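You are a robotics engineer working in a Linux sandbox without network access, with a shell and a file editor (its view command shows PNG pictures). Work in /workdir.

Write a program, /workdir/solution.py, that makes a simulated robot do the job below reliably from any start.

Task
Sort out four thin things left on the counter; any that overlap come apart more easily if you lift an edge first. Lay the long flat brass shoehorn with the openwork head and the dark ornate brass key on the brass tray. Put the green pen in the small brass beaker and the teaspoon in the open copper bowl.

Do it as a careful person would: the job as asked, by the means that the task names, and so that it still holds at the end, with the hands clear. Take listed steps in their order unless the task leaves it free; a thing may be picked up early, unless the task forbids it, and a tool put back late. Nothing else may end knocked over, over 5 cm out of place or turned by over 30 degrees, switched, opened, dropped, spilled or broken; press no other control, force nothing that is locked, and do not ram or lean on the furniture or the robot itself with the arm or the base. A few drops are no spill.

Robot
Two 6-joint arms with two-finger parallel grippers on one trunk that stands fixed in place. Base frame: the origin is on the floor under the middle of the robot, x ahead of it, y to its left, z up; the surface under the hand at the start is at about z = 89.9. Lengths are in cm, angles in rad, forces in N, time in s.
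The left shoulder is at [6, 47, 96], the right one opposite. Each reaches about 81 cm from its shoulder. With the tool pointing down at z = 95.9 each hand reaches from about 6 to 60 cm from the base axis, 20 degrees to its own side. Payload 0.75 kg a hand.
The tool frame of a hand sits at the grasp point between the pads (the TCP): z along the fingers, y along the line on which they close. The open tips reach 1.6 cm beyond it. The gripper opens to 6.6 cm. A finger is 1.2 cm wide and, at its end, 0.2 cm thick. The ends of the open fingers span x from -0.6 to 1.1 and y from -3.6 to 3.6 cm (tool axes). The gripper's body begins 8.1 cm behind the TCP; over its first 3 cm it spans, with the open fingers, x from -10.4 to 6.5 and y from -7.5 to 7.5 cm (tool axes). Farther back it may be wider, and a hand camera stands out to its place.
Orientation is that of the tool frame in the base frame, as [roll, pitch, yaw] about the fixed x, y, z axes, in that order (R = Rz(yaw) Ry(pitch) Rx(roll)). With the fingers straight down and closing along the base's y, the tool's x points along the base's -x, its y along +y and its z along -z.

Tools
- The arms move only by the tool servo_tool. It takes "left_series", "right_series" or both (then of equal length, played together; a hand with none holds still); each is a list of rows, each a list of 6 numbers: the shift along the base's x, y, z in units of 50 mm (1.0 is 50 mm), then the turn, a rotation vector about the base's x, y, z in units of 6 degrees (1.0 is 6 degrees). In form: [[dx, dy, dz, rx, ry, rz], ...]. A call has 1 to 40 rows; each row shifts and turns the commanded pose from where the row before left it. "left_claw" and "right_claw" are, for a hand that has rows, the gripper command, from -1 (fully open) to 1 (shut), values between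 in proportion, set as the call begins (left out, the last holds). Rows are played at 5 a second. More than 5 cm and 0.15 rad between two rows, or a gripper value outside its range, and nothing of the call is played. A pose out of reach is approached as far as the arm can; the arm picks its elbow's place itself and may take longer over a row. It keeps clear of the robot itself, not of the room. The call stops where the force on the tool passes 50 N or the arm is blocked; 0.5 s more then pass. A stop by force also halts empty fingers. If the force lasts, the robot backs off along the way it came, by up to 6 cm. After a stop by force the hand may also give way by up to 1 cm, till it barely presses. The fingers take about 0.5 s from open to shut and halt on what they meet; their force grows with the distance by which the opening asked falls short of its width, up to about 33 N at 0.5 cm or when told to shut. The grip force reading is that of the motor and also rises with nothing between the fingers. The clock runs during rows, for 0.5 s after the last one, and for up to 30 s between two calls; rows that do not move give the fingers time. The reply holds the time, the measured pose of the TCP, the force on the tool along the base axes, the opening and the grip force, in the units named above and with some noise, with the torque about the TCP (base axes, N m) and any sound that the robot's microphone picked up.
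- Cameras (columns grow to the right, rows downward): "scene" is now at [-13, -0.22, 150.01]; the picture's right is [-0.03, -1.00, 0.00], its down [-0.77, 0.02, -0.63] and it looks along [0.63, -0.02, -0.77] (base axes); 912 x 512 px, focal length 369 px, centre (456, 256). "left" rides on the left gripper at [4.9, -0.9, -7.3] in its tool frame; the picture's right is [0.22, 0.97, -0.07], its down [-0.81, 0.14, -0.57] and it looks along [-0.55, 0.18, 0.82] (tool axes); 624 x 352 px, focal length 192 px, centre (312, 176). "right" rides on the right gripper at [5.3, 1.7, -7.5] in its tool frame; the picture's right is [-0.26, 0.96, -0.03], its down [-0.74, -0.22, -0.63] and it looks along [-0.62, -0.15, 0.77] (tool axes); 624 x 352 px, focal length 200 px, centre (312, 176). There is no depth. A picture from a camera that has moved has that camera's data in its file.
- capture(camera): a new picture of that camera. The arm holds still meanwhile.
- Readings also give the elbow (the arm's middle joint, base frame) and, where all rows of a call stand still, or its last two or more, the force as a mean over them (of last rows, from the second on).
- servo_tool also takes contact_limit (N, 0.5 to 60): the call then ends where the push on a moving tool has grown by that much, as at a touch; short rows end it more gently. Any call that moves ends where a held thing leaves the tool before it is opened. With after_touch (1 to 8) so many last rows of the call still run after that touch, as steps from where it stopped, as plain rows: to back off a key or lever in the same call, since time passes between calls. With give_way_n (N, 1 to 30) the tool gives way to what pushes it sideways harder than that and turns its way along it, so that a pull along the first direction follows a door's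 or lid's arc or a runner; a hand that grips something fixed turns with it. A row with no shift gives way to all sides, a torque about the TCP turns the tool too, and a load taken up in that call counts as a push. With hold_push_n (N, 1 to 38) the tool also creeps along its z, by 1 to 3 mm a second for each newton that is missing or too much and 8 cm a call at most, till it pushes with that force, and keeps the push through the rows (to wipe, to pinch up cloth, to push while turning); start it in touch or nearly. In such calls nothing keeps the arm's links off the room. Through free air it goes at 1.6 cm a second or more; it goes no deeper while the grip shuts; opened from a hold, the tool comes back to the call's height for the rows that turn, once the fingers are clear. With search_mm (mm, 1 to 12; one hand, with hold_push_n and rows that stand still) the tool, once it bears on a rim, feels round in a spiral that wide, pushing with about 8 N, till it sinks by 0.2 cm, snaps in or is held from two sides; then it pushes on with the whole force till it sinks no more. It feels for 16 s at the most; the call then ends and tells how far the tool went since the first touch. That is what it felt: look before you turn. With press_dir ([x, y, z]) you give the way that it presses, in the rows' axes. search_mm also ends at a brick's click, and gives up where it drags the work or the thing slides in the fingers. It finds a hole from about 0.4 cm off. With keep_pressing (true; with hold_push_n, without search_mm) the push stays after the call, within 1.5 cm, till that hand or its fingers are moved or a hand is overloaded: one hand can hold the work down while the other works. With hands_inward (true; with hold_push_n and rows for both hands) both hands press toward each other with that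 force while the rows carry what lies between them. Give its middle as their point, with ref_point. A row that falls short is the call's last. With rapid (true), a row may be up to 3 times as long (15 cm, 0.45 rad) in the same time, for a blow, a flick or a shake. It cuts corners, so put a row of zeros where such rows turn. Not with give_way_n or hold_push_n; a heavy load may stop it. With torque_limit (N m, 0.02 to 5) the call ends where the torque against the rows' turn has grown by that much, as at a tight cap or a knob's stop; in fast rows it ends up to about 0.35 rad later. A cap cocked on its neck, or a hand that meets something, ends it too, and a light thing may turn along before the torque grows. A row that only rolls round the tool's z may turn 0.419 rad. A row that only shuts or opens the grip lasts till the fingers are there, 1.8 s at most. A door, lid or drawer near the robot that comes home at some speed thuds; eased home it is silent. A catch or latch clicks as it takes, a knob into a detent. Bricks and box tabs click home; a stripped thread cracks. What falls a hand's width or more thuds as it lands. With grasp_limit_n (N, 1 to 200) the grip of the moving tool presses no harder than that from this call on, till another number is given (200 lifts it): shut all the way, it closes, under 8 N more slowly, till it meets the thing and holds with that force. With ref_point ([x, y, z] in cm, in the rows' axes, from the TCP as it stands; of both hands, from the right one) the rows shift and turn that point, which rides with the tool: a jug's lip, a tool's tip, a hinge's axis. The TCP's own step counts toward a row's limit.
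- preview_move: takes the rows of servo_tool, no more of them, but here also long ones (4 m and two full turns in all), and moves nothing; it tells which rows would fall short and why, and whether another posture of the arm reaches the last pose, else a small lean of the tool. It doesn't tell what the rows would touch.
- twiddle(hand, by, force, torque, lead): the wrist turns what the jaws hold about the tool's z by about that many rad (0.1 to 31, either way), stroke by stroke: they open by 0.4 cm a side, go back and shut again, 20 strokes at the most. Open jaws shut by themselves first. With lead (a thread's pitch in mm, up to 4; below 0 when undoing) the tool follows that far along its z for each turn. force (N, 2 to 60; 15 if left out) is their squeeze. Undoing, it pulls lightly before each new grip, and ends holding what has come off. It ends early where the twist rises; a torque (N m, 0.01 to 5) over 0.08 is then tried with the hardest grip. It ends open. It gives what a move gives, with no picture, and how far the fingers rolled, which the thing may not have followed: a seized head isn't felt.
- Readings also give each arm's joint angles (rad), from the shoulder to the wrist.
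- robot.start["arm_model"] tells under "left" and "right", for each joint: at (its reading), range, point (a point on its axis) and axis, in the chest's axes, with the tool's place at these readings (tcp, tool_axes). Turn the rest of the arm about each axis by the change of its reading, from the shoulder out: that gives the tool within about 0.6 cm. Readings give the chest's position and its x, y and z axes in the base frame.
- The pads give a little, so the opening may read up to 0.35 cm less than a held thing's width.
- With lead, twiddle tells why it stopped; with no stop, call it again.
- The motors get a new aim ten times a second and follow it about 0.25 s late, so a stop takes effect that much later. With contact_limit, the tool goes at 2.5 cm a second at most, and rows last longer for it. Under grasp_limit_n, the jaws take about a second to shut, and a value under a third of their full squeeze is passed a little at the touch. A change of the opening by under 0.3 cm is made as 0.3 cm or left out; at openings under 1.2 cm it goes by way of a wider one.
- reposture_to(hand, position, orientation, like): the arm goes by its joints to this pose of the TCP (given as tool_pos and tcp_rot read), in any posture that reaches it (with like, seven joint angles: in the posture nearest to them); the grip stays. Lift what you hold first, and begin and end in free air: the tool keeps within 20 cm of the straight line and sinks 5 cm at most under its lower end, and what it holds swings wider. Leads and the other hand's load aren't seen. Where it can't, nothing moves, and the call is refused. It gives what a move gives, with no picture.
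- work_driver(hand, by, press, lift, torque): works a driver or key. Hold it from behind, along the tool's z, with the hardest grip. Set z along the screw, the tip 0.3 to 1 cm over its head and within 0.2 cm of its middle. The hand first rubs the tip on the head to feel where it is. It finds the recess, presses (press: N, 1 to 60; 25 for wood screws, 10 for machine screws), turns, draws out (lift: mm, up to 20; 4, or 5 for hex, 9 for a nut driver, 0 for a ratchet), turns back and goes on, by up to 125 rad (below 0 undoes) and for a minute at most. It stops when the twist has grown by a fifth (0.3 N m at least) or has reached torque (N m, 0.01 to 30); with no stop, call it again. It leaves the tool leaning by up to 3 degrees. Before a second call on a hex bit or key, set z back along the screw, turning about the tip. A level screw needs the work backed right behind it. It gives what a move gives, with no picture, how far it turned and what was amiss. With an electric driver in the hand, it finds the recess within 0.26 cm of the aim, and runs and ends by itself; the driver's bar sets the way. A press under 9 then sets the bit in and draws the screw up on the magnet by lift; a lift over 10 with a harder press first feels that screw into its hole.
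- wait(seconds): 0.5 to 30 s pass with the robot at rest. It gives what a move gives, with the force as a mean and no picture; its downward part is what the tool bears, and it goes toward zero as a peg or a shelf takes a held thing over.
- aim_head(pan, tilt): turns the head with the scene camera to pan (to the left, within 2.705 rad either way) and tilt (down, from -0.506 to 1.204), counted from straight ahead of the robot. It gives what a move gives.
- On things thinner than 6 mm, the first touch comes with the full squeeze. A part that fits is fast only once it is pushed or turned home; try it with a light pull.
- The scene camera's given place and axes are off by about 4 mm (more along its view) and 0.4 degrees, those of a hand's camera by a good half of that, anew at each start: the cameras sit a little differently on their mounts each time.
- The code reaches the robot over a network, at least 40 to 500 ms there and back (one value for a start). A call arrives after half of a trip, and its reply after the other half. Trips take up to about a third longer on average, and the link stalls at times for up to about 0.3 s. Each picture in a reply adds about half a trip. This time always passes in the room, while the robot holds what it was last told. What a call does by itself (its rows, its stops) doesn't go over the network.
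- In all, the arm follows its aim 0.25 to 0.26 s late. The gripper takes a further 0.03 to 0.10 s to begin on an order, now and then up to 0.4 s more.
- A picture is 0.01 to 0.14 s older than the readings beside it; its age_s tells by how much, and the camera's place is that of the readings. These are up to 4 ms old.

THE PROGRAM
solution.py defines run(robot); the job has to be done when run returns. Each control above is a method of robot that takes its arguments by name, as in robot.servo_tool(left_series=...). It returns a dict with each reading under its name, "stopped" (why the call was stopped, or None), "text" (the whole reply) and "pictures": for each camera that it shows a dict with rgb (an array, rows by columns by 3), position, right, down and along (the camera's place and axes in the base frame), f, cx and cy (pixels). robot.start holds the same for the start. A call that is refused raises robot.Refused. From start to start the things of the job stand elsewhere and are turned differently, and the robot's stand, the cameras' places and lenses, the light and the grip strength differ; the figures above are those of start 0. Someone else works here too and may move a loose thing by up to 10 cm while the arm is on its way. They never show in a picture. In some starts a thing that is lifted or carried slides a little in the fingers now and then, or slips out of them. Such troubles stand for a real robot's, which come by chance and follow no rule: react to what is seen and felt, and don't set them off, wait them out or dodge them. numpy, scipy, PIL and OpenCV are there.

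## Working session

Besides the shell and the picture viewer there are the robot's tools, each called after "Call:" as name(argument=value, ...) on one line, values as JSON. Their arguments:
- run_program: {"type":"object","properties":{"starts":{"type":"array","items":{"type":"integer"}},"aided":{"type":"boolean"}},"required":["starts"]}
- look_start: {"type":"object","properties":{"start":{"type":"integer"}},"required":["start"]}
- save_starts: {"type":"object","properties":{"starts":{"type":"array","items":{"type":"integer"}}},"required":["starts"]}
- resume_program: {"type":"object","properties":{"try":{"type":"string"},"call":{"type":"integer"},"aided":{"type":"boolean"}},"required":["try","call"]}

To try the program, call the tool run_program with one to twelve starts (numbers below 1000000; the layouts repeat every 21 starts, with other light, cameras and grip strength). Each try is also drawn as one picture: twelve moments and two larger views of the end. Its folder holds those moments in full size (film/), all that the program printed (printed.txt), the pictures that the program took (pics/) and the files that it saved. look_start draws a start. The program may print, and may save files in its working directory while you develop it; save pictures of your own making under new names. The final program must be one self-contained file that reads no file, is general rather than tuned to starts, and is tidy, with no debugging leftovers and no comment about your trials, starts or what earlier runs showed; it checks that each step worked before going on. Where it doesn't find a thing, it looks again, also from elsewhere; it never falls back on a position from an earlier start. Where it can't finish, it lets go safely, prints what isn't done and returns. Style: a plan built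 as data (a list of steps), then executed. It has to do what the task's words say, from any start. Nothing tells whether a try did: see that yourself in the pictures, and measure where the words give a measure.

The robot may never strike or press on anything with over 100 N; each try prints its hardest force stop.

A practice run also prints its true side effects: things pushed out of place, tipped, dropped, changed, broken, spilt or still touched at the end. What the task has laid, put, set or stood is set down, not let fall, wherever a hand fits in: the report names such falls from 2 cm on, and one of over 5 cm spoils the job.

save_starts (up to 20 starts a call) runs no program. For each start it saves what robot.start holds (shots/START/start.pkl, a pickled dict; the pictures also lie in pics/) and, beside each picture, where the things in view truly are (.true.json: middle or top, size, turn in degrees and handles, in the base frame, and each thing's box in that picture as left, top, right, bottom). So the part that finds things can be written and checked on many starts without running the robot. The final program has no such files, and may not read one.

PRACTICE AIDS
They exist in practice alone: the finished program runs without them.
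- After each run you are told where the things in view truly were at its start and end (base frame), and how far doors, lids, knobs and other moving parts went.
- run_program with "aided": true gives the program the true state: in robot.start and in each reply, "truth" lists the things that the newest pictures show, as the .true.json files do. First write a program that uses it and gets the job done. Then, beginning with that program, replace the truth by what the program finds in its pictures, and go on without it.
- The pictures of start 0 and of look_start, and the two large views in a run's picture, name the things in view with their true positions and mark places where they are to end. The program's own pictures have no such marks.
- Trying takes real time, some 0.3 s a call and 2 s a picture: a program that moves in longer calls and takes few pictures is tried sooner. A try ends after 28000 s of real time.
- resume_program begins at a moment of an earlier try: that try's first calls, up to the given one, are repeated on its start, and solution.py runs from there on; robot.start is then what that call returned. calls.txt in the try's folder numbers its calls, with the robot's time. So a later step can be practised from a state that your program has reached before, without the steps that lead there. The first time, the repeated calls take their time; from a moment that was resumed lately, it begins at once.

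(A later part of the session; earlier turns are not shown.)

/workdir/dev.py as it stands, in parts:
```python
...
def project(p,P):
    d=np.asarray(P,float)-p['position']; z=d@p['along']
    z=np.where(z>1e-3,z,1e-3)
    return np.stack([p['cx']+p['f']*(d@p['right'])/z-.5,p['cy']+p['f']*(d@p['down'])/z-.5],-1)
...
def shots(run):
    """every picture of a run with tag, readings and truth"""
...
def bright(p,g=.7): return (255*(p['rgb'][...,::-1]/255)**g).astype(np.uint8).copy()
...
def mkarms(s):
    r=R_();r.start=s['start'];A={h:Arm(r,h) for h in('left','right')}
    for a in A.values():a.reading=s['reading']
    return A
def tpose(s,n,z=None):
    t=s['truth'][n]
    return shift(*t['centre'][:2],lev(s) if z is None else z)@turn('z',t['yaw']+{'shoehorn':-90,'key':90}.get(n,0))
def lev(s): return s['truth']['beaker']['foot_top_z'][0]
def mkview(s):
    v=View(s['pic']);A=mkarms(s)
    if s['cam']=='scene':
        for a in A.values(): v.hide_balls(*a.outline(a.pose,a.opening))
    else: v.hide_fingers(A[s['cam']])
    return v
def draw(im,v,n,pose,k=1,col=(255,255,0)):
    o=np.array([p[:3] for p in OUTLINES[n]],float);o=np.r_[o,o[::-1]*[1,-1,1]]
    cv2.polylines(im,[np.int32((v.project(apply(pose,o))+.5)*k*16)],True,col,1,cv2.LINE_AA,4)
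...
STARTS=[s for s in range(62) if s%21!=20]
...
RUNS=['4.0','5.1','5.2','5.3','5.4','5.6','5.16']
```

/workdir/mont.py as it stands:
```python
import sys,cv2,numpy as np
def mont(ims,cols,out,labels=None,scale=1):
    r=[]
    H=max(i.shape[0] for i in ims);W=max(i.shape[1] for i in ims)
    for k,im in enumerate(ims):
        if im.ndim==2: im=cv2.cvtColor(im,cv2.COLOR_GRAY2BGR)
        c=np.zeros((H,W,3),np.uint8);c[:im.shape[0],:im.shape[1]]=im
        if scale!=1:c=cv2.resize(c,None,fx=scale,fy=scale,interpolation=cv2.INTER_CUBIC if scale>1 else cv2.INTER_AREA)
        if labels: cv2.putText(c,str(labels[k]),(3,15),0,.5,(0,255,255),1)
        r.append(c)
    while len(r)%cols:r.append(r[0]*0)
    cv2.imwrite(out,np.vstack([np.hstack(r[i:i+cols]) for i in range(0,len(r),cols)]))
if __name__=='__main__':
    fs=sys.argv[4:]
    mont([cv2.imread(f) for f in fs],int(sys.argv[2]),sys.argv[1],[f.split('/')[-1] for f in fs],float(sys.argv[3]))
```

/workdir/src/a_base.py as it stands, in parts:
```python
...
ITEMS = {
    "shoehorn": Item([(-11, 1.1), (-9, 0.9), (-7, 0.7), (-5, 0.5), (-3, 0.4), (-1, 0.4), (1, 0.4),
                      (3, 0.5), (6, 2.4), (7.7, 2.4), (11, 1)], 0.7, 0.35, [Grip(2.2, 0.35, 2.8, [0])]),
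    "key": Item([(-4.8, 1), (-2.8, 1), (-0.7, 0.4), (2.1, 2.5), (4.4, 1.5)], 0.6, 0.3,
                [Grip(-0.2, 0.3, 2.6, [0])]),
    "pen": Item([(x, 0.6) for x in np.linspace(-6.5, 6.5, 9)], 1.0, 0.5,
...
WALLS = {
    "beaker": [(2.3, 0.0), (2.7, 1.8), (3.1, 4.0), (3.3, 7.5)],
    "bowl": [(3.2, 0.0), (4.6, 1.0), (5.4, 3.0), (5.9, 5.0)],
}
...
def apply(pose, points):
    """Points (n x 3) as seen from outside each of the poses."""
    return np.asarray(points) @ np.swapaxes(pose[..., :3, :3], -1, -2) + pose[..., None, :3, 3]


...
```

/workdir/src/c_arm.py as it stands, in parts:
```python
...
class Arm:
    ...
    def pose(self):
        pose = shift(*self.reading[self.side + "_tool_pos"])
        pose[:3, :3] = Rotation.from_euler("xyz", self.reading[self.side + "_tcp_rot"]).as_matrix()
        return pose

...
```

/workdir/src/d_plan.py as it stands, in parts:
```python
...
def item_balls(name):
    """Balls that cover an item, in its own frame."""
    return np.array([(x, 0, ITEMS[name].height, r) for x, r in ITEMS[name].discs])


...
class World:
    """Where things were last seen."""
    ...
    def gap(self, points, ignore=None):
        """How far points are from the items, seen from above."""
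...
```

```bash
cd /workdir && cat src/d_plan.py
```

```text
# ---------------------------------------------------------------- planning

def item_balls(name):
    """Balls that cover an item, in its own frame."""
    return np.array([(x, 0, ITEMS[name].height, r) for x, r in ITEMS[name].discs])


def wall_distance(wall, radius, height):
    distance = np.inf
    for (r0, h0), (r1, h1) in zip(wall, wall[1:]):
        dr, dh = r1 - r0, h1 - h0
        share = np.clip(((radius - r0) * dr + (height - h0) * dh) / (dr * dr + dh * dh), 0, 1)
        distance = np.minimum(distance, np.hypot(radius - r0 - share * dr, height - h0 - share * dh))
    return distance


class World:
    """Where things were last seen."""

    def __init__(self, level, viewpoint):
        self.level, self.viewpoint = level, np.asarray(viewpoint)
        self.poses = {}
        self.filled = set()
        self.ground = np.zeros((0, 2))

    def distance(self, points):
        """How far points are from the vessels and from what sticks out of them."""
        height, distance = points[..., 2] - self.level, np.full(points.shape[:-1], np.inf)
        for name, wall in WALLS.items():
            if name in self.poses:
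                if name in self.filled:
                    wall = wall + [{"beaker": (7, 12.5), "bowl": (9, 7)}[name]]
                radius = length(points[..., :2] - self.poses[name][:2, 3])
                distance = np.minimum(distance, wall_distance(wall, radius, height))
        return distance

    def clearance(self, arm, poses, opening):
        """The room left round the fingers and round the rest of the hand, at each tool pose."""
        fingers, body = arm.balls(opening)
        points = apply(poses, body[:, :3])
        room = np.minimum(self.distance(points), points[..., 2] - self.level - TRAY_HEIGHT)
        return ((self.distance(apply(poses, fingers[:, :3])) - fingers[:, 3]).min(-1),
                (room - body[:, 3]).min(-1))

    def gap(self, points, ignore=None):
        """How far points are from the items, seen from above."""
        gap = np.full(points.shape[:-1], np.inf)
        for name in ITEMS.keys() & self.poses.keys() - {ignore}:
            balls = item_balls(name)
            for centre, radius in zip(apply(self.poses[name], balls[:, :3]), balls[:, 3]):
                gap = np.minimum(gap, length(points[..., :2] - centre[:2]) - radius)
        return gap

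    def room(self, points, ignore=None):
        """How far points on the counter are from everything on it."""
        room = np.minimum(self.gap(points, ignore), self.distance(points) - 2)
        if "tray" in self.poses:
            outside = np.abs(apply(np.linalg.inv(self.poses["tray"]), points)[..., :2]) - TRAY_HALF
            room = np.minimum(room, outside.max(-1))
        return room

    def mark_ground(self):
        """Notes grid points that lie between the things, and so on the counter."""
        hull = cv2.convexHull(np.float32([pose[:2, 3] for pose in self.poses.values()]))
        grid = zip(*combinations(np.arange(20.0, 58, 4), np.arange(-60.0, 60, 5)))
        self.ground = np.array([point for point in grid if cv2.pointPolygonTest(hull, point, True) > -3])


# Ways to set an item down: its poses, their costs and the offsets from which it is lowered.
Spots = namedtuple("Spots", "place poses costs entries")
Route = namedtuple("Route", "cost arm grip grasp place spot entry")


def grasps(grip):
    """Tool poses in an item's frame, with the fingertips on the surface, and their costs."""
    flip, lean, cant = combinations([0, 180], np.arange(-35, 36, 7), grip.cants)
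    corner = 0.6 * np.sin(np.radians(lean))
    depth = (grip.height - grip.opening / 2 * np.sin(np.radians(np.abs(cant)))) / np.cos(np.radians(cant))
    poses = (shift(grip.x, 0, grip.height) @ turn("z", flip) @ turn("x", cant)
             @ shift(-corner, 0, np.abs(corner) - depth) @ turn("y", lean) @ DOWN @ shift(-0.25, 0, -FINGERTIP))
    return poses, (lean / 22) ** 2 + (cant / 14) ** 2


def tray_overhang(world, name, poses):
    """How far an item reaches beyond the tray's flat floor."""
    balls = item_balls(name)
    points = apply(np.linalg.inv(world.poses["tray"]) @ poses, balls[:, :3])
    return (np.abs(points[..., :2]) + balls[:, 3:] - TRAY_FLOOR_HALF).max((-1, -2))


def tray_spots(world, name, grip):
    x, y, yaw = combinations(np.arange(-7, 7.1, 0.5), np.arange(-4, 4.1, 0.5), np.arange(0, 360, 5))
    poses = world.poses["tray"] @ shift(x, y, FLOORS["tray"]) @ turn("z", yaw)
    overhang, balls = tray_overhang(world, name, poses), item_balls(name)
    gap = (world.gap(apply(poses, balls[:, :3]), name) - balls[:, 3]).min(-1)
    costs = (excess(overhang, -0.3) / 0.7) ** 2 + (excess(2.0, gap) / 0.7) ** 2
    best = [np.flatnonzero(yaw == angle)[costs[yaw == angle].argmin()] for angle in np.unique(yaw)]
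    index, roll = combinations([i for i in best if overhang[i] < 1.9], [-12, -6, 0, 6, 12])
    return Spots("tray", poses[index] @ turn("x", roll), costs[index] - costs.min() + (roll / 7) ** 2,
                 np.tile([0, 0, 3.5], (len(index), 1)))


def beaker_spots(world, name, grip):
    """The pen stands nearly upright on the end that is farther from the fingers."""
    yaw, tilt, roll = combinations(np.arange(0, 360, 15), [12, 20], np.arange(-180, 180, 30))
    base = world.poses["beaker"] @ turn("z", yaw)
    aside = 3.0 * np.tan(np.radians(tilt))
    poses = (base @ shift(aside, 0, FLOORS["beaker"] + 0.3) @ turn("y", 90 - tilt) @ turn("x", roll)
             @ shift(-7.1, 0, -ITEMS[name].height) @ turn("z", 180 * (grip.x > 0)))
    costs = (roll / 70) ** 2 + ((20 - tilt) / 12) ** 2 + (grip.x > 0)
    return Spots("beaker", poses, costs, [0, 0, 8.5] - aside[:, None] * base[:, :3, 0])


def bowl_spots(world, name, grip):
    """The spoon's scoop is on the bowl's floor and its handle slants up over the rim."""
    yaw, tilt, roll = combinations(np.arange(0, 360, 15), [36, 44, 52, 60, 68], np.arange(-60, 61, 15))
    base = world.poses["bowl"] @ turn("z", yaw)
    scoop = np.hypot(2.3 * np.sin(np.radians(tilt)), np.cos(np.radians(tilt)))
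    poses = (base @ shift(1.3, 0, FLOORS["bowl"] + scoop + 0.3) @ turn("y", tilt) @ turn("x", roll)
             @ shift(-4.7, 0, -1))
    return Spots("bowl", poses, (roll / 40) ** 2 + ((tilt - 36) / 14) ** 2, np.tile([0, 0, 6.0], (len(yaw), 1)))


HOVER = np.array([0, 0, 3.0])


def tool_costs(world, arm, poses, entries, opening):
    """The cost of working at each tool pose and of coming in to it; infinite where it can't be done."""
    raised = poses.copy()
    raised[..., :3, 3] += entries
    costs = np.where(length(arm.wrist(raised)) < 60, 0.0, np.inf)
    near = np.isfinite(costs)
    costs[near] = np.maximum(arm.strain(poses[near]), arm.strain(raised[near]))
    near = np.isfinite(costs)
    fingers, body = world.clearance(arm, poses[near], opening)
    costs[near] += np.where((fingers > 0.2) & (body > 0.6),
                            (excess(1.6, fingers) / 0.6) ** 2 + (excess(2.5, body) / 0.9) ** 2, np.inf)
    return costs


def hidden_share(world, arm, poses, vessel):
    """How much of a vessel the arm hides from the scene camera, at each tool pose."""
    radius, height = WALLS[vessel][-1]
    marks = [(0, 0, height), (-radius, 0, height / 3), (0, radius, height / 2), (0, -radius, height / 2)]
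    rays = world.poses[vessel][:3, 3] + marks - world.viewpoint
    centres, radii = arm.outline(poses, 1)
    centres -= world.viewpoint
    aside = (centres ** 2).sum(-1, keepdims=True) - (centres @ rays.T / length(rays)) ** 2
    return (aside < radii[:, None] ** 2).any(-2).mean(-1)


def release_opening(name):
    return ITEMS[name].width + 1.2


def spot_costs(world, arm, name, spots, grasp_poses):
    """A table of costs: a row for each spot, a column for each grasp."""
    poses = spots.poses[:, None] @ grasp_poses
    costs = spots.costs[:, None] + tool_costs(world, arm, poses, spots.entries[:, None], release_opening(name))
    if spots.place in WALLS:
        i, j = np.nonzero(np.isfinite(costs))
        costs[i, j] += 4 * hidden_share(world, arm, shift(*spots.entries[i].T) @ poses[i, j], spots.place) ** 2
    return costs


def counter_spots(world, name, grip=None):
    """Free places on the counter where an item can wait for a better grasp or for the other hand."""
    index, yaw = combinations(np.arange(len(world.ground)), np.arange(0, 360, 30))
    poses = shift(*world.ground[index].T, world.level) @ turn("z", yaw)
    balls = item_balls(name)
    room = (world.room(apply(poses, balls[:, :3]), name) - balls[:, 3]).min(-1)
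    return Spots("counter", poses[room > 2], excess(4, room[room > 2]), np.tile(HOVER, ((room > 2).sum(), 1)))


SPOTS = {"tray": tray_spots, "beaker": beaker_spots, "bowl": bowl_spots, "counter": counter_spots}


def plan_route(world, arms, step, detour_cost=9.0):
    """The best hand, grasp and spot for a step, by way of the counter if no hand can do it at once."""
    name, routes, ways = step.item, [], []
    stops = counter_spots(world, name)
    onward = np.full(len(stops.poses), np.inf)
    for arm in arms:
        for grip in ITEMS[name].grips:
            poses, costs = grasps(grip)
            spots = SPOTS[step.place](world, name, grip)
            take = costs + tool_costs(world, arm, world.poses[name] @ poses, HOVER, grip.opening)
            put, stop = (spot_costs(world, arm, name, where, poses) for where in (spots, stops))
            onward = np.minimum(onward, (stop + costs + put.min(0)).min(1) + detour_cost)
            ways.append((arm, grip, poses, take, spots, put, stop))
    for arm, grip, poses, take, spots, put, stop in ways:
        for where, total in ((spots, take + put), (stops, take + stop + onward[:, None])):
            if np.isfinite(total).any():
                i, j = np.unravel_index(total.argmin(), total.shape)
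                routes.append(Route(total[i, j], arm, grip, poses[j], where.place, where.poses[i], where.entries[i]))
    if not routes:
        raise Setback("no hand can reach it and take it there")
    return min(routes, key=lambda route: route.cost)


def plan_spot(world, route, name, place):
    """The route with the best spot for an item that is in the hand already."""
    spots = SPOTS[place](world, name, route.grip)
    costs = spot_costs(world, route.arm, name, spots, route.grasp[None])[:, 0]
    if not np.isfinite(costs).any():
        raise Setback(f"the {place} can't be reached with this grasp")
    change = (spots.poses @ route.grasp - route.arm.command)[:, :3]
    i = (costs + 0.4 * length(length(change[..., :3])) + 0.02 * length(change[..., 3])).argmin()
    return route._replace(cost=costs[i], place=place, spot=spots.poses[i], entry=spots.entries[i])


def plan_path(world, arm, goal, opening, load=None):
    """The lowest way to the goal on which the hand and its load (balls in the tool frame) stay clear."""
    start, paths = arm.command, []
    low, high = sorted([start[2, 3], goal[2, 3]])
    for height in [low, (low + high) / 2, *(high + np.arange(0, 16, 3))]:
        corners = [arm.within_reach(shift(z=height - pose[2, 3]) @ pose, 59)
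                   for pose in (start, goal) if height > pose[2, 3]]
        stations = [start, *corners, goal]
        legs = list(zip(stations, stations[1:]))
        fine = np.concatenate([[start], *[arm.between(a, b, 1.0) for a, b in legs]])
        room = np.minimum(*world.clearance(arm, fine, opening))
        if load is not None:
            points = apply(fine, load[:, :3])
            free = np.minimum(world.distance(points) - load[:, 3], points[..., 2] - world.level - 1)
            room = np.minimum(room, free.min(-1))
        along = np.r_[0, np.cumsum(length(np.diff(fine[:, :3, 3], axis=0)))]
        wanted = np.minimum(np.minimum(room[0] + 0.1 * along, room[-1] + 0.1 * (along[-1] - along)), 2.8)
        lack = (wanted - room).max() + excess(arm.angles(fine)[3].max(), 124)
        paths.append((max(lack, 0.3), np.concatenate([arm.between(a, b) for a, b in legs])))
        if lack <= 0.3:
            break
    return min(paths, key=lambda path: path[0])[1]
```

```bash
cd /workdir && cat src/e_aided.py src/z_spy.py dev.py
```

```text
def tpose(n,level):
    t=TRUTH[n]
    return shift(*t['centre'][:2],level)@turn('z',t['yaw']+{'shoehorn':-90,'key':90}.get(n,0))

def run(robot):
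    arms=[Arm(robot,'left'),Arm(robot,'right')]
    world=World(TRUTH['pen']['foot_top_z'][0],robot.start['pictures']['scene']['position'])
    for a in arms:
        if length(a.pose[:3,3]-a.rest[:3,3])>5: a.move(a.rest,stride=3)
    robot.aim_head(pan=0.0,tilt=0.8)
    def cap(c,tag,**k):
        note(tag,**k); robot.capture(camera=c)
    def say(tag,a,n):
        t=TRUTH[n]; c=apply(np.linalg.inv(a.pose),[t['centre']])[0]; v=TRUTH[st.place]
        print(' ',tag,'t',a.reading['time'],'w',a.opening,'sag %.1f'%a.sag,'in tool',c,'yaw',t['yaw'],'tilt',t['tilt'],'z %.1f'%(t['centre'][2]-world.level),np.array(t['foot_top_z'])-world.level,'|',np.array(v['centre'][:2])-world.poses[st.place][:2,3],v['tilt'])
    done=set()
    for st in PLAN:
      n=st.item
      for attempt in range(4):
        cap('scene','survey',item=n)
        for k in TRUTH:
            if k not in done: world.poses[k]=tpose(k,world.level)
        if not len(world.ground): world.mark_ground()
        a=None
        try:
            ro=plan_route(world,arms,st); a=ro.arm; g=world.poses[n]@ro.grasp
            print(n,a.side,ro.place,'cost %.1f grip %.1f lean %.0f cant %.0f'%(ro.cost,ro.grip.x,np.degrees(np.arcsin(g[2,0])),np.degrees(np.arcsin(g[2,1]))),'expect',apply(np.linalg.inv(ro.grasp),[[0,0,ITEMS[n].height]])[0])
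            a.follow(plan_path(world,a,a.within_reach(g@shift(z=-10),59),6.6),6.6)
            cap(a.side,'look',item=n)
            if length(tpose(n,0)[:2,3]-world.poses[n][:2,3])>1: raise Setback('moved at look')
            a.move(shift(z=3)@g,ro.grip.opening)
            cap(a.side,'hover',item=n)
            if length(tpose(n,0)[:2,3]-world.poses[n][:2,3])>1: raise Setback('moved at hover')
            met=a.lower_to(g,0.7); say('touch %d dz %.2f'%(met,a.pose[2,3]-g[2,3]),a,n)
            a.set_opening(0); say('shut',a,n); cap(a.side,'shut',item=n,grasp=ro.grasp)
            a.rise_to(shift(z=3)@g); say('lift',a,n); cap(a.side,'lift',item=n,grasp=ro.grasp)
            if a.opening<0.1: raise Setback('missed')
            load=item_balls(n); load[:,:3]=apply(np.linalg.inv(ro.grasp),load[:,:3])
            for k in range(3):
                p=ro.spot@ro.grasp; above=shift(*ro.entry)@p
                a.follow(plan_path(world,a,above,1,load)); a.rise_to(above); say('above',a,n)
                cap(a.side,'above',item=n,grasp=ro.grasp); cap('scene','above',item=n,grasp=ro.grasp,side=a.side,place=world.poses[st.place])
                d=tpose(st.place,world.level)[:3,3]-world.poses[st.place][:3,3]
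                if length(d)<0.5: break
                print('  place moved',d); world.poses[st.place]=tpose(st.place,world.level); ro=plan_spot(world,ro,n,ro.place)
            if a.opening<0.1: raise Setback('lost')
            met=a.lower_to(p,1.0 if ro.place in('tray','counter') else 0)
            say('down %d dz %.2f'%(met,a.pose[2,3]-p[2,3]),a,n); cap('scene','down',item=n,grasp=ro.grasp,side=a.side,place=world.poses[st.place])
            a.set_opening(release_opening(n)); say('open',a,n)
            if ro.place=='beaker': a.move(shift(z=1)@a.command@shift(z=-2),3.5,stride=1)
            a.rise_to(shift(z=1.5)@p@shift(z=-1-2*(ro.place=='beaker')))
            a.move(a.within_reach(shift(z=2)@a.command@shift(z=-4),59.5),stride=1); say('away',a,n)
            cap(a.side,'away',item=n)
            ok=ro.place==st.place
        except Setback as e:
            print('  setback',e); ok=False
            if a: say('setback',a,n); a.move(a.within_reach(shift(z=4)@a.command,59))
        if a: a.follow(plan_path(world,a,a.rest,6.6))
        if ok:
            if st.place!='tray': done.add(n); del world.poses[n]; world.filled.add(st.place)
            break
    cap('scene','survey',item='end')


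# ================= development only
import pickle, traceback, time as _time
np.set_printoptions(precision=2, suppress=True, linewidth=200)
NAMES={'brass big key':'key','brass shoehorn':'shoehorn','pen':'pen','teaspoon':'teaspoon','brass beaker':'beaker','copper weighing bowl':'bowl','tarnished brass tray':'tray'}
LOG=[]
TRUTH={}
def note(tag,**k): LOG.append(('note',tag,k))
class Spy:
    def __init__(s,robot):
        s._r=robot; s.start=robot.start; s.Refused=robot.Refused; s._log('start',{},robot.start)
    def _log(s,name,k,r):
        q=dict(r); q['pictures']={c:{**p,'rgb':cv2.imencode('.png',p['rgb'])[1]} for c,p in r['pictures'].items()}
        for t in r.get('truth',[]):
            if t['name'] in NAMES: TRUTH[NAMES[t['name']]]=t
        LOG.append((name,k,q))
    def __getattr__(s,name):
        def f(**k):
            r=getattr(s._r,name)(**k); s._log(name,k,r); return r
        return f
_run=run
def run(robot):
    try: _run(Spy(robot))
    except Exception: print(traceback.format_exc())
    finally: pickle.dump(LOG,open('log.pkl','wb'))
import numpy as np,cv2,pickle,json,glob
from scipy.spatial.transform import Rotation as Rot
from mont import mont
np.set_printoptions(precision=2,suppress=True,linewidth=200)
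def project(p,P):
    d=np.asarray(P,float)-p['position']; z=d@p['along']
    z=np.where(z>1e-3,z,1e-3)
    return np.stack([p['cx']+p['f']*(d@p['right'])/z-.5,p['cy']+p['f']*(d@p['down'])/z-.5],-1)
def rect(p,z,x0,x1,y0,y1,res):
    xs=np.arange(x1,x0,-res);ys=np.arange(y1,y0,-res)
    X,Y=np.meshgrid(xs,ys,indexing='ij')
    uv=project(p,np.stack([X,Y,X*0+z],-1)).astype(np.float32)
    im=cv2.remap(np.ascontiguousarray(p['rgb'][...,::-1]),uv[...,0],uv[...,1],cv2.INTER_CUBIC)
    return im,(lambda q:(int(round((y1-q[1])/res)),int(round((x1-q[0])/res))))
def axis(t):
    a=t['yaw']+(-90 if t['name']=='brass shoehorn' else 90 if t['name']=='brass big key' else 0)
    L,W=(t['size'][2],t['size'][0]) if t['name'] in('brass shoehorn','brass big key') else t['size'][:2]
    return np.radians(a),L,W
def drawtruth(im,px,truth):
    for t in truth:
        if 'size' not in t: continue
        a,L,W=axis(t);u=np.array([np.cos(a),np.sin(a)]);v=np.array([-u[1],u[0]]);c=np.array(t['centre'][:2])
        cv2.polylines(im,[np.array([px(c+i*u*L/2+j*v*W/2) for i,j in((1,1),(1,-1),(-1,-1),(-1,1))])],True,(255,255,0),1)
        cv2.line(im,px(c),px(c+u*L/2),(255,0,0),1)
def itemview(p,t,z,L,W,res=0.025,off=(0,0,0),grid=True):
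    a,_,_=axis(t);a+=np.radians(off[2]);u=np.array([np.cos(a),np.sin(a),0]);v=np.array([-u[1],u[0],0]);c=np.array([*t['centre'][:2],z])+off[0]*u+off[1]*v
    U,V=np.meshgrid(np.arange(-L,L,res),np.arange(W,-W,-res))
    uv=project(p,c+U[...,None]*u+V[...,None]*v).astype(np.float32)
    im=cv2.remap(np.ascontiguousarray(p['rgb'][...,::-1]),uv[...,0],uv[...,1],cv2.INTER_CUBIC)
    if grid:
        for i in range(-int(L),int(L)+1):
            for j in range(-int(W),int(W)+1):
                cv2.circle(im,(int((i+L)/res),int((W-j)/res)),1 if i%5 or j%5 else 3,(255,255,0),-1)
    return im
NAMES={'brass big key':'key','brass shoehorn':'shoehorn','pen':'pen','teaspoon':'teaspoon','brass beaker':'beaker','copper weighing bowl':'bowl','tarnished brass tray':'tray'}
def shots(run):
    """every picture of a run with tag, readings and truth"""
    L=loadlog(run);T={};tag=('start',{});out=[]
    for name,k,r in L:
        if name=='note': tag=(k,r);continue
        if name=='start': start=r
        if 'time' in r: q=r
        for t in r.get('truth',[]):
            if t['name'] in NAMES: T[NAMES[t['name']]]=t
        for c,p in r['pictures'].items():
            p['rgb']=cv2.imdecode(p['rgb'],1)
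            out.append(dict(run=run,tag=tag[0],info=tag[1],cam=c,pic=p,reading=q,truth=dict(T),start=start))
    return out

def rundir(run):
    run=str(run)
    if '.' in run: a,b=run.split('.');return f'runs/{int(a):03d}_start{b}'
    return glob.glob(f'runs/{int(run):03d}_*')[0]
def loadlog(run): return pickle.load(open(rundir(run)+'/log.pkl','rb'))
def bright(p,g=.7): return (255*(p['rgb'][...,::-1]/255)**g).astype(np.uint8).copy()
class R_: pass
def startshot(s):
    d=pickle.load(open(f'shots/{s}/start.pkl','rb'));T={}
    for c in('left','right','scene'):
        T.update({NAMES[t['name']]:t for t in json.load(open(f'shots/{s}/pics/000_{c}.true.json'))['things'] if t['name'] in NAMES})
    return dict(run=f's{s}',tag='start',info={},cam='scene',pic=d['pictures']['scene'],reading=d,truth=T,start=d)
exec(''.join(open(f'src/{f}.py').read() for f in('a_base','c_arm','b_vision','d_plan')))
def mkarms(s):
    r=R_();r.start=s['start'];A={h:Arm(r,h) for h in('left','right')}
    for a in A.values():a.reading=s['reading']
    return A
def tpose(s,n,z=None):
    t=s['truth'][n]
    return shift(*t['centre'][:2],lev(s) if z is None else z)@turn('z',t['yaw']+{'shoehorn':-90,'key':90}.get(n,0))
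def lev(s): return s['truth']['beaker']['foot_top_z'][0]
def mkview(s):
    v=View(s['pic']);A=mkarms(s)
    if s['cam']=='scene':
        for a in A.values(): v.hide_balls(*a.outline(a.pose,a.opening))
    else: v.hide_fingers(A[s['cam']])
    return v
def draw(im,v,n,pose,k=1,col=(255,255,0)):
    o=np.array([p[:3] for p in OUTLINES[n]],float);o=np.r_[o,o[::-1]*[1,-1,1]]
    cv2.polylines(im,[np.int32((v.project(apply(pose,o))+.5)*k*16)],True,col,1,cv2.LINE_AA,4)
def wrap(a,m=360): return (a+m/2)%m-m/2
STARTS=[s for s in range(62) if s%21!=20]
def contrasts(v,n,pose):
    p,m=probes(n,v.margin(n,pose));c=v.sample(apply(pose,p.reshape(-1,3))[None]).reshape(p.shape)
    return c[...,0,:]-c[...,1,:],p
def visible(v,n,pose): return np.isfinite(contrasts(v,n,pose)[0][...,0]).mean()
RUNS=['4.0','5.1','5.2','5.3','5.4','5.6','5.16']
```

```bash
cd /workdir && cat t6.py; echo ------; cat t7.py; echo ------; cat t9.py; echo -----; cat trace.py; echo ----; cat mont.py; ls runs; cat runs/005_start1/printed.txt | head -70
```

```text
from dev import *
import sys,time
from multiprocessing import Pool
cv2.setNumThreads(1)
def go(key):
    s=startshot(key) if isinstance(key,int) else [s for s in shots(key[0]) if s['tag']=='survey'][key[1]]
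    res={}
    for n in OUTLINES:
        v=mkview(s)
        t=tpose(s,n);vis=visible(v,n,t if n not in WALLS else shift(*t[:3,3]))
        yaws,cell=(np.arange(0,360,3 if n=='shoehorn' else 5),.3) if n in ITEMS else (np.arange(0,180,4),.5) if n=='tray' else ([-15,0,15,30],.4)
        f=lambda:v.refine(n,v.search(n,shift(49,0,lev(s)),(27,44),yaws,cell).pose,(.3,.3,0,0,0,3))
        m=f();d=m.pose[:2,3]-t[:2,3];dy=wrap(heading(m.pose)-heading(t),180 if n=='tray' else 360) if n not in WALLS else 0
        o=np.array([p[:3] for p in OUTLINES[n]],float);o=np.r_[o,o[::-1]*[1,-1,1]]
        if length(d)<3: v.hide(apply(m.pose,o*[1.1,1,1]+np.sign(o)*[0,.5,0]));f2=f()
        else: f2=m
        res[n]=[vis,m.score,*d,dy,f2.score,*f2.pose[:2,3],s['truth'][n]['centre'][2]-lev(s),s['truth'][n]['centre'][0]]
    return res
keys=STARTS[:40]+[(r,k) for r in('4.0','5.1','5.2','5.3','5.4','5.6','5.16') for k in(0,1,2,-1)]
R=Pool(2).map(go,keys);pickle.dump((keys,R),open('tmp/t6.pkl','wb'))
for n in OUTLINES:
    a=np.array([r[n] for r in R]);use=(a[:,0]>.75)&((a[:,8]<2)|(n not in ITEMS));ok=(length(a[:,2:4])<2.2)&(abs(a[:,4])<8)
    g=a[use&ok];print(n,use.sum(),'true',np.percentile(g[:,1],[0,10,50]),'err',g[:,2:5].mean(0),g[:,2:5].std(0),'false',np.percentile(g[:,5],[50,90,100]),'min gap %.2f'%(g[:,1]-g[:,5]).min(),'at',g[np.argsort(-g[:,5])[:3],6:8].round().tolist())
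    for i in np.flatnonzero(use&~ok): print('    bad',keys[i],a[i])
------
from dev import *
import warnings;warnings.simplefilter('ignore')
C={n:[] for n in OUTLINES};N=[];P={};ims={n:[] for n in OUTLINES};D={n:[] for n in OUTLINES}
for s in map(startshot,STARTS):
    v=mkview(s)
    for n in OUTLINES:
        t=tpose(s,n)
        if n in WALLS: t=shift(*t[:3,3])@turn('z',np.degrees(np.arctan2(t[1,3],t[0,3]+13)))
        if visible(v,n,t)<.95: continue
        m=v.refine(n,v.search(n,t,(2,2),[0],.15).pose,(.3,.3,0,0,0,2));c,P[n]=contrasts(v,n,m.pose);C[n].append(c);D[n].append([*(m.pose-t)[:2,3],wrap(heading(m.pose)-heading(t)),m.score])
        if n=='shoehorn': N.append(contrasts(v,n,shift(-7,0)@m.pose)[0].reshape(-1,3))
        if len(ims[n])<3:
            k=4;im=cv2.resize(bright(s['pic']),None,fx=k,fy=k,interpolation=cv2.INTER_CUBIC);draw(im,v,n,m.pose,k);u=np.int32(v.project(m.pose[:3,3]+[0,0,2*(n in WALLS)])*k)
            ims[n].append(im[u[1]-115:u[1]+115,u[0]-250:u[0]+250])
print('noise',np.nanpercentile(np.abs(np.concatenate(N)),68,axis=0))
for n in C:
    print(n,len(C[n]),'err',np.mean(D[n],0),np.std(D[n],0),'min',np.min(D[n],0)[3]);c=np.array(C[n])
    for i in np.array_split(np.arange(c.shape[1]),7):
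        q=c[:,i].reshape(-1,3);print('  x %5.1f'%P[n][i,0,0,0].mean(),np.nanpercentile(q,15,axis=0),np.nanmedian(q,0),np.nanpercentile(q,85,axis=0))
mont(sum(ims.values(),[]),3,'tmp/z.png')
------
from dev import *
import warnings,sys,time;warnings.simplefilter('ignore')
from multiprocessing import Pool
cv2.setNumThreads(1)
def go(r):
    out=[];seen=set()
    for s in shots(r):
        if s['tag'] in('look','hover') and s['cam']!='scene' and (s['tag'],s['info']['item']) not in seen:
            n=s['info']['item'];v=mkview(s);t=tpose(s,n);gx=ITEMS[n].grips[0].x;seen.add((s['tag'],n))
            m0=v.search(n,t,(4,3),np.arange(-15,16,2),.15);m=v.refine(n,m0.pose,(.6,.25,.1,0,3,2),gx)
            e=np.linalg.inv(t@shift(gx))@m.pose@shift(gx);c,P=contrasts(v,n,m.pose)
            im=bright(s['pic']);draw(im,v,n,m.pose);u=int(v.project(apply(m.pose,[[gx,0,0]]))[0,0])
            out.append((n,r,s['tag'],[m0.score,m.score,*e[:3,3],heading(e),np.degrees(e[2,0]),visible(v,n,m.pose)],c,P,im[:250,u-65:u+65]))
    return out
O=sum(Pool(2).map(go,RUNS),[]);ims=[];ls=[]
for n in ITEMS:
    for tag in('look','hover'):
        a=np.array([o[3] for o in O if o[0]==n and o[2]==tag]);print(n,tag,'mean',a.mean(0),'sd',a.std(0),'min',a[:,:2].min(0))
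    o=[o for o in O if o[0]==n];c=np.array([q[4] for q in o]);ims+=[q[6] for q in o];ls+=['%s %.2f'%(q[1],q[3][1]) for q in o]
    for i in np.array_split(np.arange(c.shape[1]),5):
        q=c[:,i].reshape(-1,3);print('  x %5.1f'%o[0][5][i,0,0,0].mean(),np.nanpercentile(q,15,axis=0),np.nanmedian(q,0),np.nanpercentile(q,85,axis=0))
mont(ims,14,'tmp/z.png',ls,1.05)
-----
from dev import *
import sys
run=sys.argv[1];t0,t1=map(float,sys.argv[2:4]);names=sys.argv[4:]
L=loadlog(run);n=-1
for name,k,r in L:
    if name=='note': continue
    n+=1
    if name!='servo_tool' or not t0<=r['time']<=t1: continue
    h='left' if 'left_series' in k else 'right';rows=np.array(k[h+'_series'])
    print(n,r['time'],h[0],len(rows),rows.sum(0)[:3]*5,r[h+'_tool_pos'],'F',r[h+'_wrist_force'][2],'w',r[h+'_gripper_width'],[(t['centre'],t['yaw'],t['tilt']) for m in names for t in r.get('truth',[]) if NAMES.get(t['name'])==m],*[l for l in r['text'].split('\n') if not l.startswith(('left_','right_','chest','head','time',h+' joints','truth'))])
----
import sys,cv2,numpy as np
def mont(ims,cols,out,labels=None,scale=1):
    r=[]
    H=max(i.shape[0] for i in ims);W=max(i.shape[1] for i in ims)
    for k,im in enumerate(ims):
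        if im.ndim==2: im=cv2.cvtColor(im,cv2.COLOR_GRAY2BGR)
        c=np.zeros((H,W,3),np.uint8);c[:im.shape[0],:im.shape[1]]=im
        if scale!=1:c=cv2.resize(c,None,fx=scale,fy=scale,interpolation=cv2.INTER_CUBIC if scale>1 else cv2.INTER_AREA)
        if labels: cv2.putText(c,str(labels[k]),(3,15),0,.5,(0,255,255),1)
        r.append(c)
    while len(r)%cols:r.append(r[0]*0)
    cv2.imwrite(out,np.vstack([np.hstack(r[i:i+cols]) for i in range(0,len(r),cols)]))
if __name__=='__main__':
    fs=sys.argv[4:]
    mont([cv2.imread(f) for f in fs],int(sys.argv[2]),sys.argv[1],[f.split('/')[-1] for f in fs],float(sys.argv[3]))
002_start0
003_start3
004_start0
005_start1
005_start16
005_start2
005_start3
005_start4
005_start6
shoehorn right tray cost 3.5 grip 2.2 lean 28 cant 0 expect [1.98 0.   2.44]
  touch 1 dz 0.59 t 23.5 w 2.85 sag -0.6 in tool [ 1.56 -0.21  3.03] yaw -3.0 tilt 89 z 0.2 [-0.4  0.8] | [0. 0.] 0
  shut t 25.1 w 0.72 sag -0.6 in tool [ 1.45 -0.31  2.96] yaw -3.0 tilt 89 z 0.2 [-0.4  0.9] | [0. 0.] 0
  lift t 28.2 w 0.72 sag 2.1 in tool [ 1.51 -0.22  2.94] yaw -4.0 tilt 89 z 2.8 [2.  3.6] | [0. 0.] 0
  above t 31.7 w 0.72 sag 0.3 in tool [ 1.81 -0.31  2.63] yaw -27.0 tilt 91 z 3.9 [2.9 4.9] | [0. 0.] 0
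  down 1 dz 0.26 t 40.1 w 0.72 sag -0.9 in tool [ 1.77 -0.41  2.5 ] yaw -27.0 tilt 89 z 0.8 [-0.3  1.8] | [-0.6  0.1] 0
  open t 41.6 w 1.87 sag -0.9 in tool [ 2.25 -0.92  2.79] yaw -27.0 tilt 91 z 0.8 [0.1 1.5] | [-0.9  0.3] 0
  away t 46.5 w 1.92 sag 2.9 in tool [ 0.91 -1.72  9.74] yaw -27.0 tilt 91 z 0.8 [0.2 1.4] | [-1.7  0. ] 0
key right tray cost 2.5 grip -0.2 lean -28 cant 0 expect [0.31 0.   1.55]
  touch 1 dz -0.29 t 69.3 w 2.53 sag -1.2 in tool [0.35 0.2  1.32] yaw -81.0 tilt 89 z 0.2 [-0.2  0.6] | [0. 0.] 0
  shut t 70.9 w 0.7 sag -1.2 in tool [0.25 1.05 1.42] yaw -86.0 tilt 89 z 0.2 [-0.2  0.6] | [0. 0.] 0
  setback stopped in row 6 (right hand): the held thing left the tool; the commanded pose is now the measured one
  setback t 73.1 w 0.0 sag 0.0 in tool [1.16 0.05 2.76] yaw -81.0 tilt 89 z 0.2 [-0.2  0.6] | [0. 0.] 0
key right tray cost 2.5 grip -0.2 lean -28 cant 0 expect [0.31 0.   1.55]
  setback moved at hover
  setback t 85.1 w 2.59 sag -0.3 in tool [3.83 4.66 3.5 ] yaw -66.0 tilt 89 z 0.2 [-0.2  0.6] | [0. 0.] 0
key right tray cost 2.5 grip -0.2 lean -28 cant 0 expect [0.31 0.   1.55]
  touch 1 dz -0.17 t 106.3 w 2.54 sag -1.4 in tool [0.43 0.21 1.42] yaw -66.0 tilt 89 z 0.2 [-0.2  0.6] | [0. 0.] 0
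  shut t 107.9 w 0.72 sag -1.5 in tool [0.24 1.07 1.57] yaw -73.0 tilt 89 z 0.2 [-0.2  0.6] | [0. 0.] 0
  setback stopped in row 6 (right hand): the held thing left the tool; the commanded pose is now the measured one
  setback t 110.1 w 0.0 sag 0.0 in tool [ 1.36 -0.91  2.67] yaw -74.0 tilt 89 z 0.2 [-0.2  0.6] | [0. 0.] 0
key right tray cost 2.5 grip -0.2 lean -28 cant 0 expect [0.31 0.   1.55]
  touch 1 dz -0.24 t 131.3 w 2.51 sag -1.4 in tool [0.38 0.23 1.36] yaw -76.0 tilt 89 z 0.2 [-0.2  0.6] | [0. 0.] 0
  shut t 132.9 w 0.7 sag -1.4 in tool [0.23 1.11 1.48] yaw -77.0 tilt 89 z 0.2 [-0.2  0.6] | [0. 0.] 0
  setback stopped in row 6 (right hand): the held thing left the tool; the commanded pose is now the measured one
  setback t 135.3 w 0.0 sag 0.0 in tool [ 1.59 -0.38  3.03] yaw -75.0 tilt 89 z 0.2 [-0.2  0.6] | [0. 0.] 0
pen left beaker cost 1.0 grip -2.6 lean -7 cant 0 expect [-2.31  0.    1.48]
  touch 1 dz 0.09 t 154.2 w 3.07 sag -1.3 in tool [-2.36 -0.02  1.56] yaw -87.0 tilt 0 z 0.5 [0. 1.] | [0. 0.] 0
  shut t 155.8 w 0.9 sag -1.3 in tool [-2.38  0.05  1.5 ] yaw -85.0 tilt 32 z 0.6 [-0.2  1.4] | [0. 0.] 0
  lift t 158.9 w 0.9 sag 1.2 in tool [-2.44  0.15  1.55] yaw -85.0 tilt 35 z 3.7 [2.7 4.7] | [0. 0.] 0
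  setback stopped in row 4 (left hand): the held thing left the tool; the commanded pose is now the measured one
  setback t 161.0 w 0.0 sag 0.0 in tool [ 0.8   0.03 10.76] yaw -85.0 tilt 36 z 0.5 [-0.2  1.3] | [0. 0.] 0
pen left beaker cost 1.0 grip -2.6 lean -7 cant 0 expect [-2.31  0.    1.48]
  touch 1 dz 0.11 t 179.2 w 3.28 sag -1.3 in tool [-2.35 -0.07  1.63] yaw -85.0 tilt 36 z 0.5 [-0.2  1.3] | [0. 0.] 0
  shut t 180.8 w 0.9 sag -1.3 in tool [-2.27  0.05  1.63] yaw -83.0 tilt 36 z 0.5 [-0.2  1.3] | [0. 0.] 0
  lift t 183.9 w 0.88 sag 1.1 in tool [-2.29  0.13  1.58] yaw -83.0 tilt 38 z 3.6 [2.6 4.5] | [0. 0.] 0
  above t 193.0 w 0.88 sag 0.0 in tool [-2.69  0.01  1.75] yaw 107.0 tilt 72 z 16.0 [ 9.1 22.9] | [0. 0.] 0
  down 0 dz 0.13 t 200.6 w 0.88 sag -0.7 in tool [-2.62  0.19  1.75] yaw 106.0 tilt 72 z 7.7 [ 0.8 14.6] | [0. 0.] 0
  open t 202.1 w 2.18 sag -0.3 in tool [-2.39  0.09  2.39] yaw 106.0 tilt 64 z 7.2 [ 0.7 13.6] | [ 0.  -0.1] 0
  away t 208.3 w 3.47 sag 2.2 in tool [-6.07 -0.33 11.31] yaw 106.0 tilt 64 z 7.2 [ 0.7 13.6] | [ 0.  -0.1] 0
teaspoon right bowl cost 11.2 grip 0.3 lean -0 cant -21 expect [-0.05  0.11  1.16]
  touch 1 dz -0.14 t 228.6 w 2.43 sag -0.8 in tool [-0.08  0.13  1.11] yaw -83.0 tilt 0 z 0.7 [0.  1.4] | [0. 0.] 0
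  shut t 230.2 w 0.19 sag -0.3 in tool [-0.08  0.16  0.29] yaw -97.0 tilt 61 z 1.0 [-1.   2.9] | [0. 0.] 0
  lift t 233.3 w 0.18 sag 1.2 in tool [-0.11  0.23  0.18] yaw -98.0 tilt 62 z 5.6 [3.4 7.7] | [0. 0.] 0
  above t 240.9 w 0.19 sag 1.5 in tool [0.04 2.04 0.16] yaw -152.0 tilt 90 z 13.2 [ 6.4 20. ] | [0. 0.] 0
  down 0 dz 0.12 t 244.7 w 0.18 sag 2.5 in tool [0.07 2.38 0.15] yaw -151.0 tilt 90 z 7.3 [ 0.4 14.2] | [0. 0.] 0
  open t 246.8 w 1.68 sag 2.6 in tool [1.61 3.6  4.18] yaw -138.0 tilt 34 z 4.0 [-0.5  8.6] | [0. 0.] 0
  away t 251.6 w 1.68 sag 3.7 in tool [ 5.29  3.98 10.83] yaw -138.0 tilt 34 z 4.0 [-0.5  8.6] | [0. 0.] 0
```

View /workdir/start0/pics/000_scene.png

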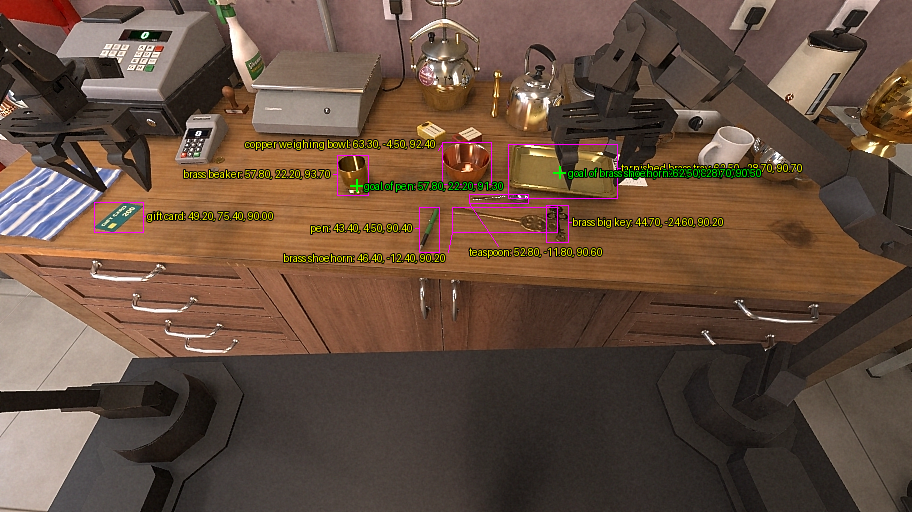

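```bash
cd /workdir && cat > t11.py <<'EOF'
from dev import *
ims=[];ls=[]
for r in RUNS:
    for s in shots(r):
        if s['tag']=='above' and s['cam']!='scene' and s['info']['item'] in('pen','teaspoon'):
            n=s['info']['item'];v=mkview(s);im=bright(s['pic']);ves={'pen':'beaker','teaspoon':'bowl'}[n]
            R,H=WALLS[ves][-1];a=np.radians(np.arange(0,360,10));c=tpose(s,ves)[:3,3]+np.c_[R*np.cos(a),R*np.sin(a),H+0*a]
            cv2.polylines(im,[np.int32(v.project(c))],True,(255,255,0),1)
            if 'grasp' in s['info']: draw(im,v,n,mkarms(s)[s['cam']].pose@np.linalg.inv(s['info']['grasp']))
            ims.append(im);ls.append(r+' '+n)
o=np.argsort([l.split()[1] for l in ls],kind='stable')
mont([ims[i] for i in o],4,'tmp/z.png',[ls[i] for i in o],.75)
d=pickle.load(open('shots/0/start.pkl','rb'));print(d.keys());print(d['text'][:600])
g=[]
for s in map(startshot,STARTS):
    w=World(lev(s),[0,0,0]);w.poses={n:tpose(s,n) for n in s['truth']}
    g.append([min((w.gap(apply(w.poses[n],item_balls(n)[:,:3]),n)-item_balls(n)[:,3]).min() for n in ITEMS),*[s['truth'][n]['centre'][2]-lev(s) for n in ITEMS]])
g=np.array(g);print(g.min(0),g.max(0),np.sort(g[:,0]))
EOF
python3 t11.py
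```

```text
dict_keys(['stopped', 'text', 'time', 'left_tool_pos', 'left_tcp_rot', 'left_wrist_force', 'left_torque', 'left_gripper_width', 'left_grasp_force', 'left_joint angles', 'left_elbow', 'right_tool_pos', 'right_tcp_rot', 'right_wrist_force', 'right_torque', 'right_gripper_width', 'right_grasp_force', 'right_joint angles', 'right_elbow', 'chest position', 'chest axes', 'head pan, tilt', 'pictures', 'arm_model'])
time: 0.0
left_tool_pos: [29.97, 47.02, 115.73]
left_tcp_rot: [-3.14, -0.009, -3.142]
left_wrist_force: [0.8, 0.1, -0.5]
left_torque: [-0.02, 0.0, -0.04]
left_gripper_width: 6.6
left_grasp_force: 0.0
left_joint angles: [-0.002, -0.337, 0.0, 1.588, 0.002, 1.901, -0.003]
left_elbow: [1.73, 47.01, 126.31]
right_tool_pos: [28.78, -20.72, 116.06]
right_tcp_rot: [-3.133, -0.008, -3.14]
right_wrist_force: [0.3, 0.4, 0.8]
right_torque: [0.01, -0.01, 0.02]
right_gripper_width: 6.6
right_grasp_force: 0.0
right_joint angles: [0.857, 0.03, 0.0, 1.194, 0.002, 1.932, 0.853]
right_elbow: [10.51, -41.8, 125.8
[-0.11  0.2   0.2   0.5   0.7 ] [0.12 0.3  0.3  0.5  0.8 ] [-0.11 -0.11 -0.11 -0.11 -0.11 -0.11 -0.07 -0.07 -0.07 -0.05 -0.05 -0.05 -0.04 -0.04 -0.04 -0.04 -0.04 -0.04 -0.03 -0.03 -0.03 -0.01 -0.01 -0.01 -0.01 -0.01 -0.01  0.01  0.01  0.01  0.02  0.02  0.02
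  0.02  0.02  0.02  0.03  0.03  0.03  0.03  0.03  0.03  0.04  0.04  0.04  0.1   0.1   0.1   0.1   0.1   0.1   0.11  0.11  0.11  0.11  0.11  0.11  0.12  0.12  0.12]
```

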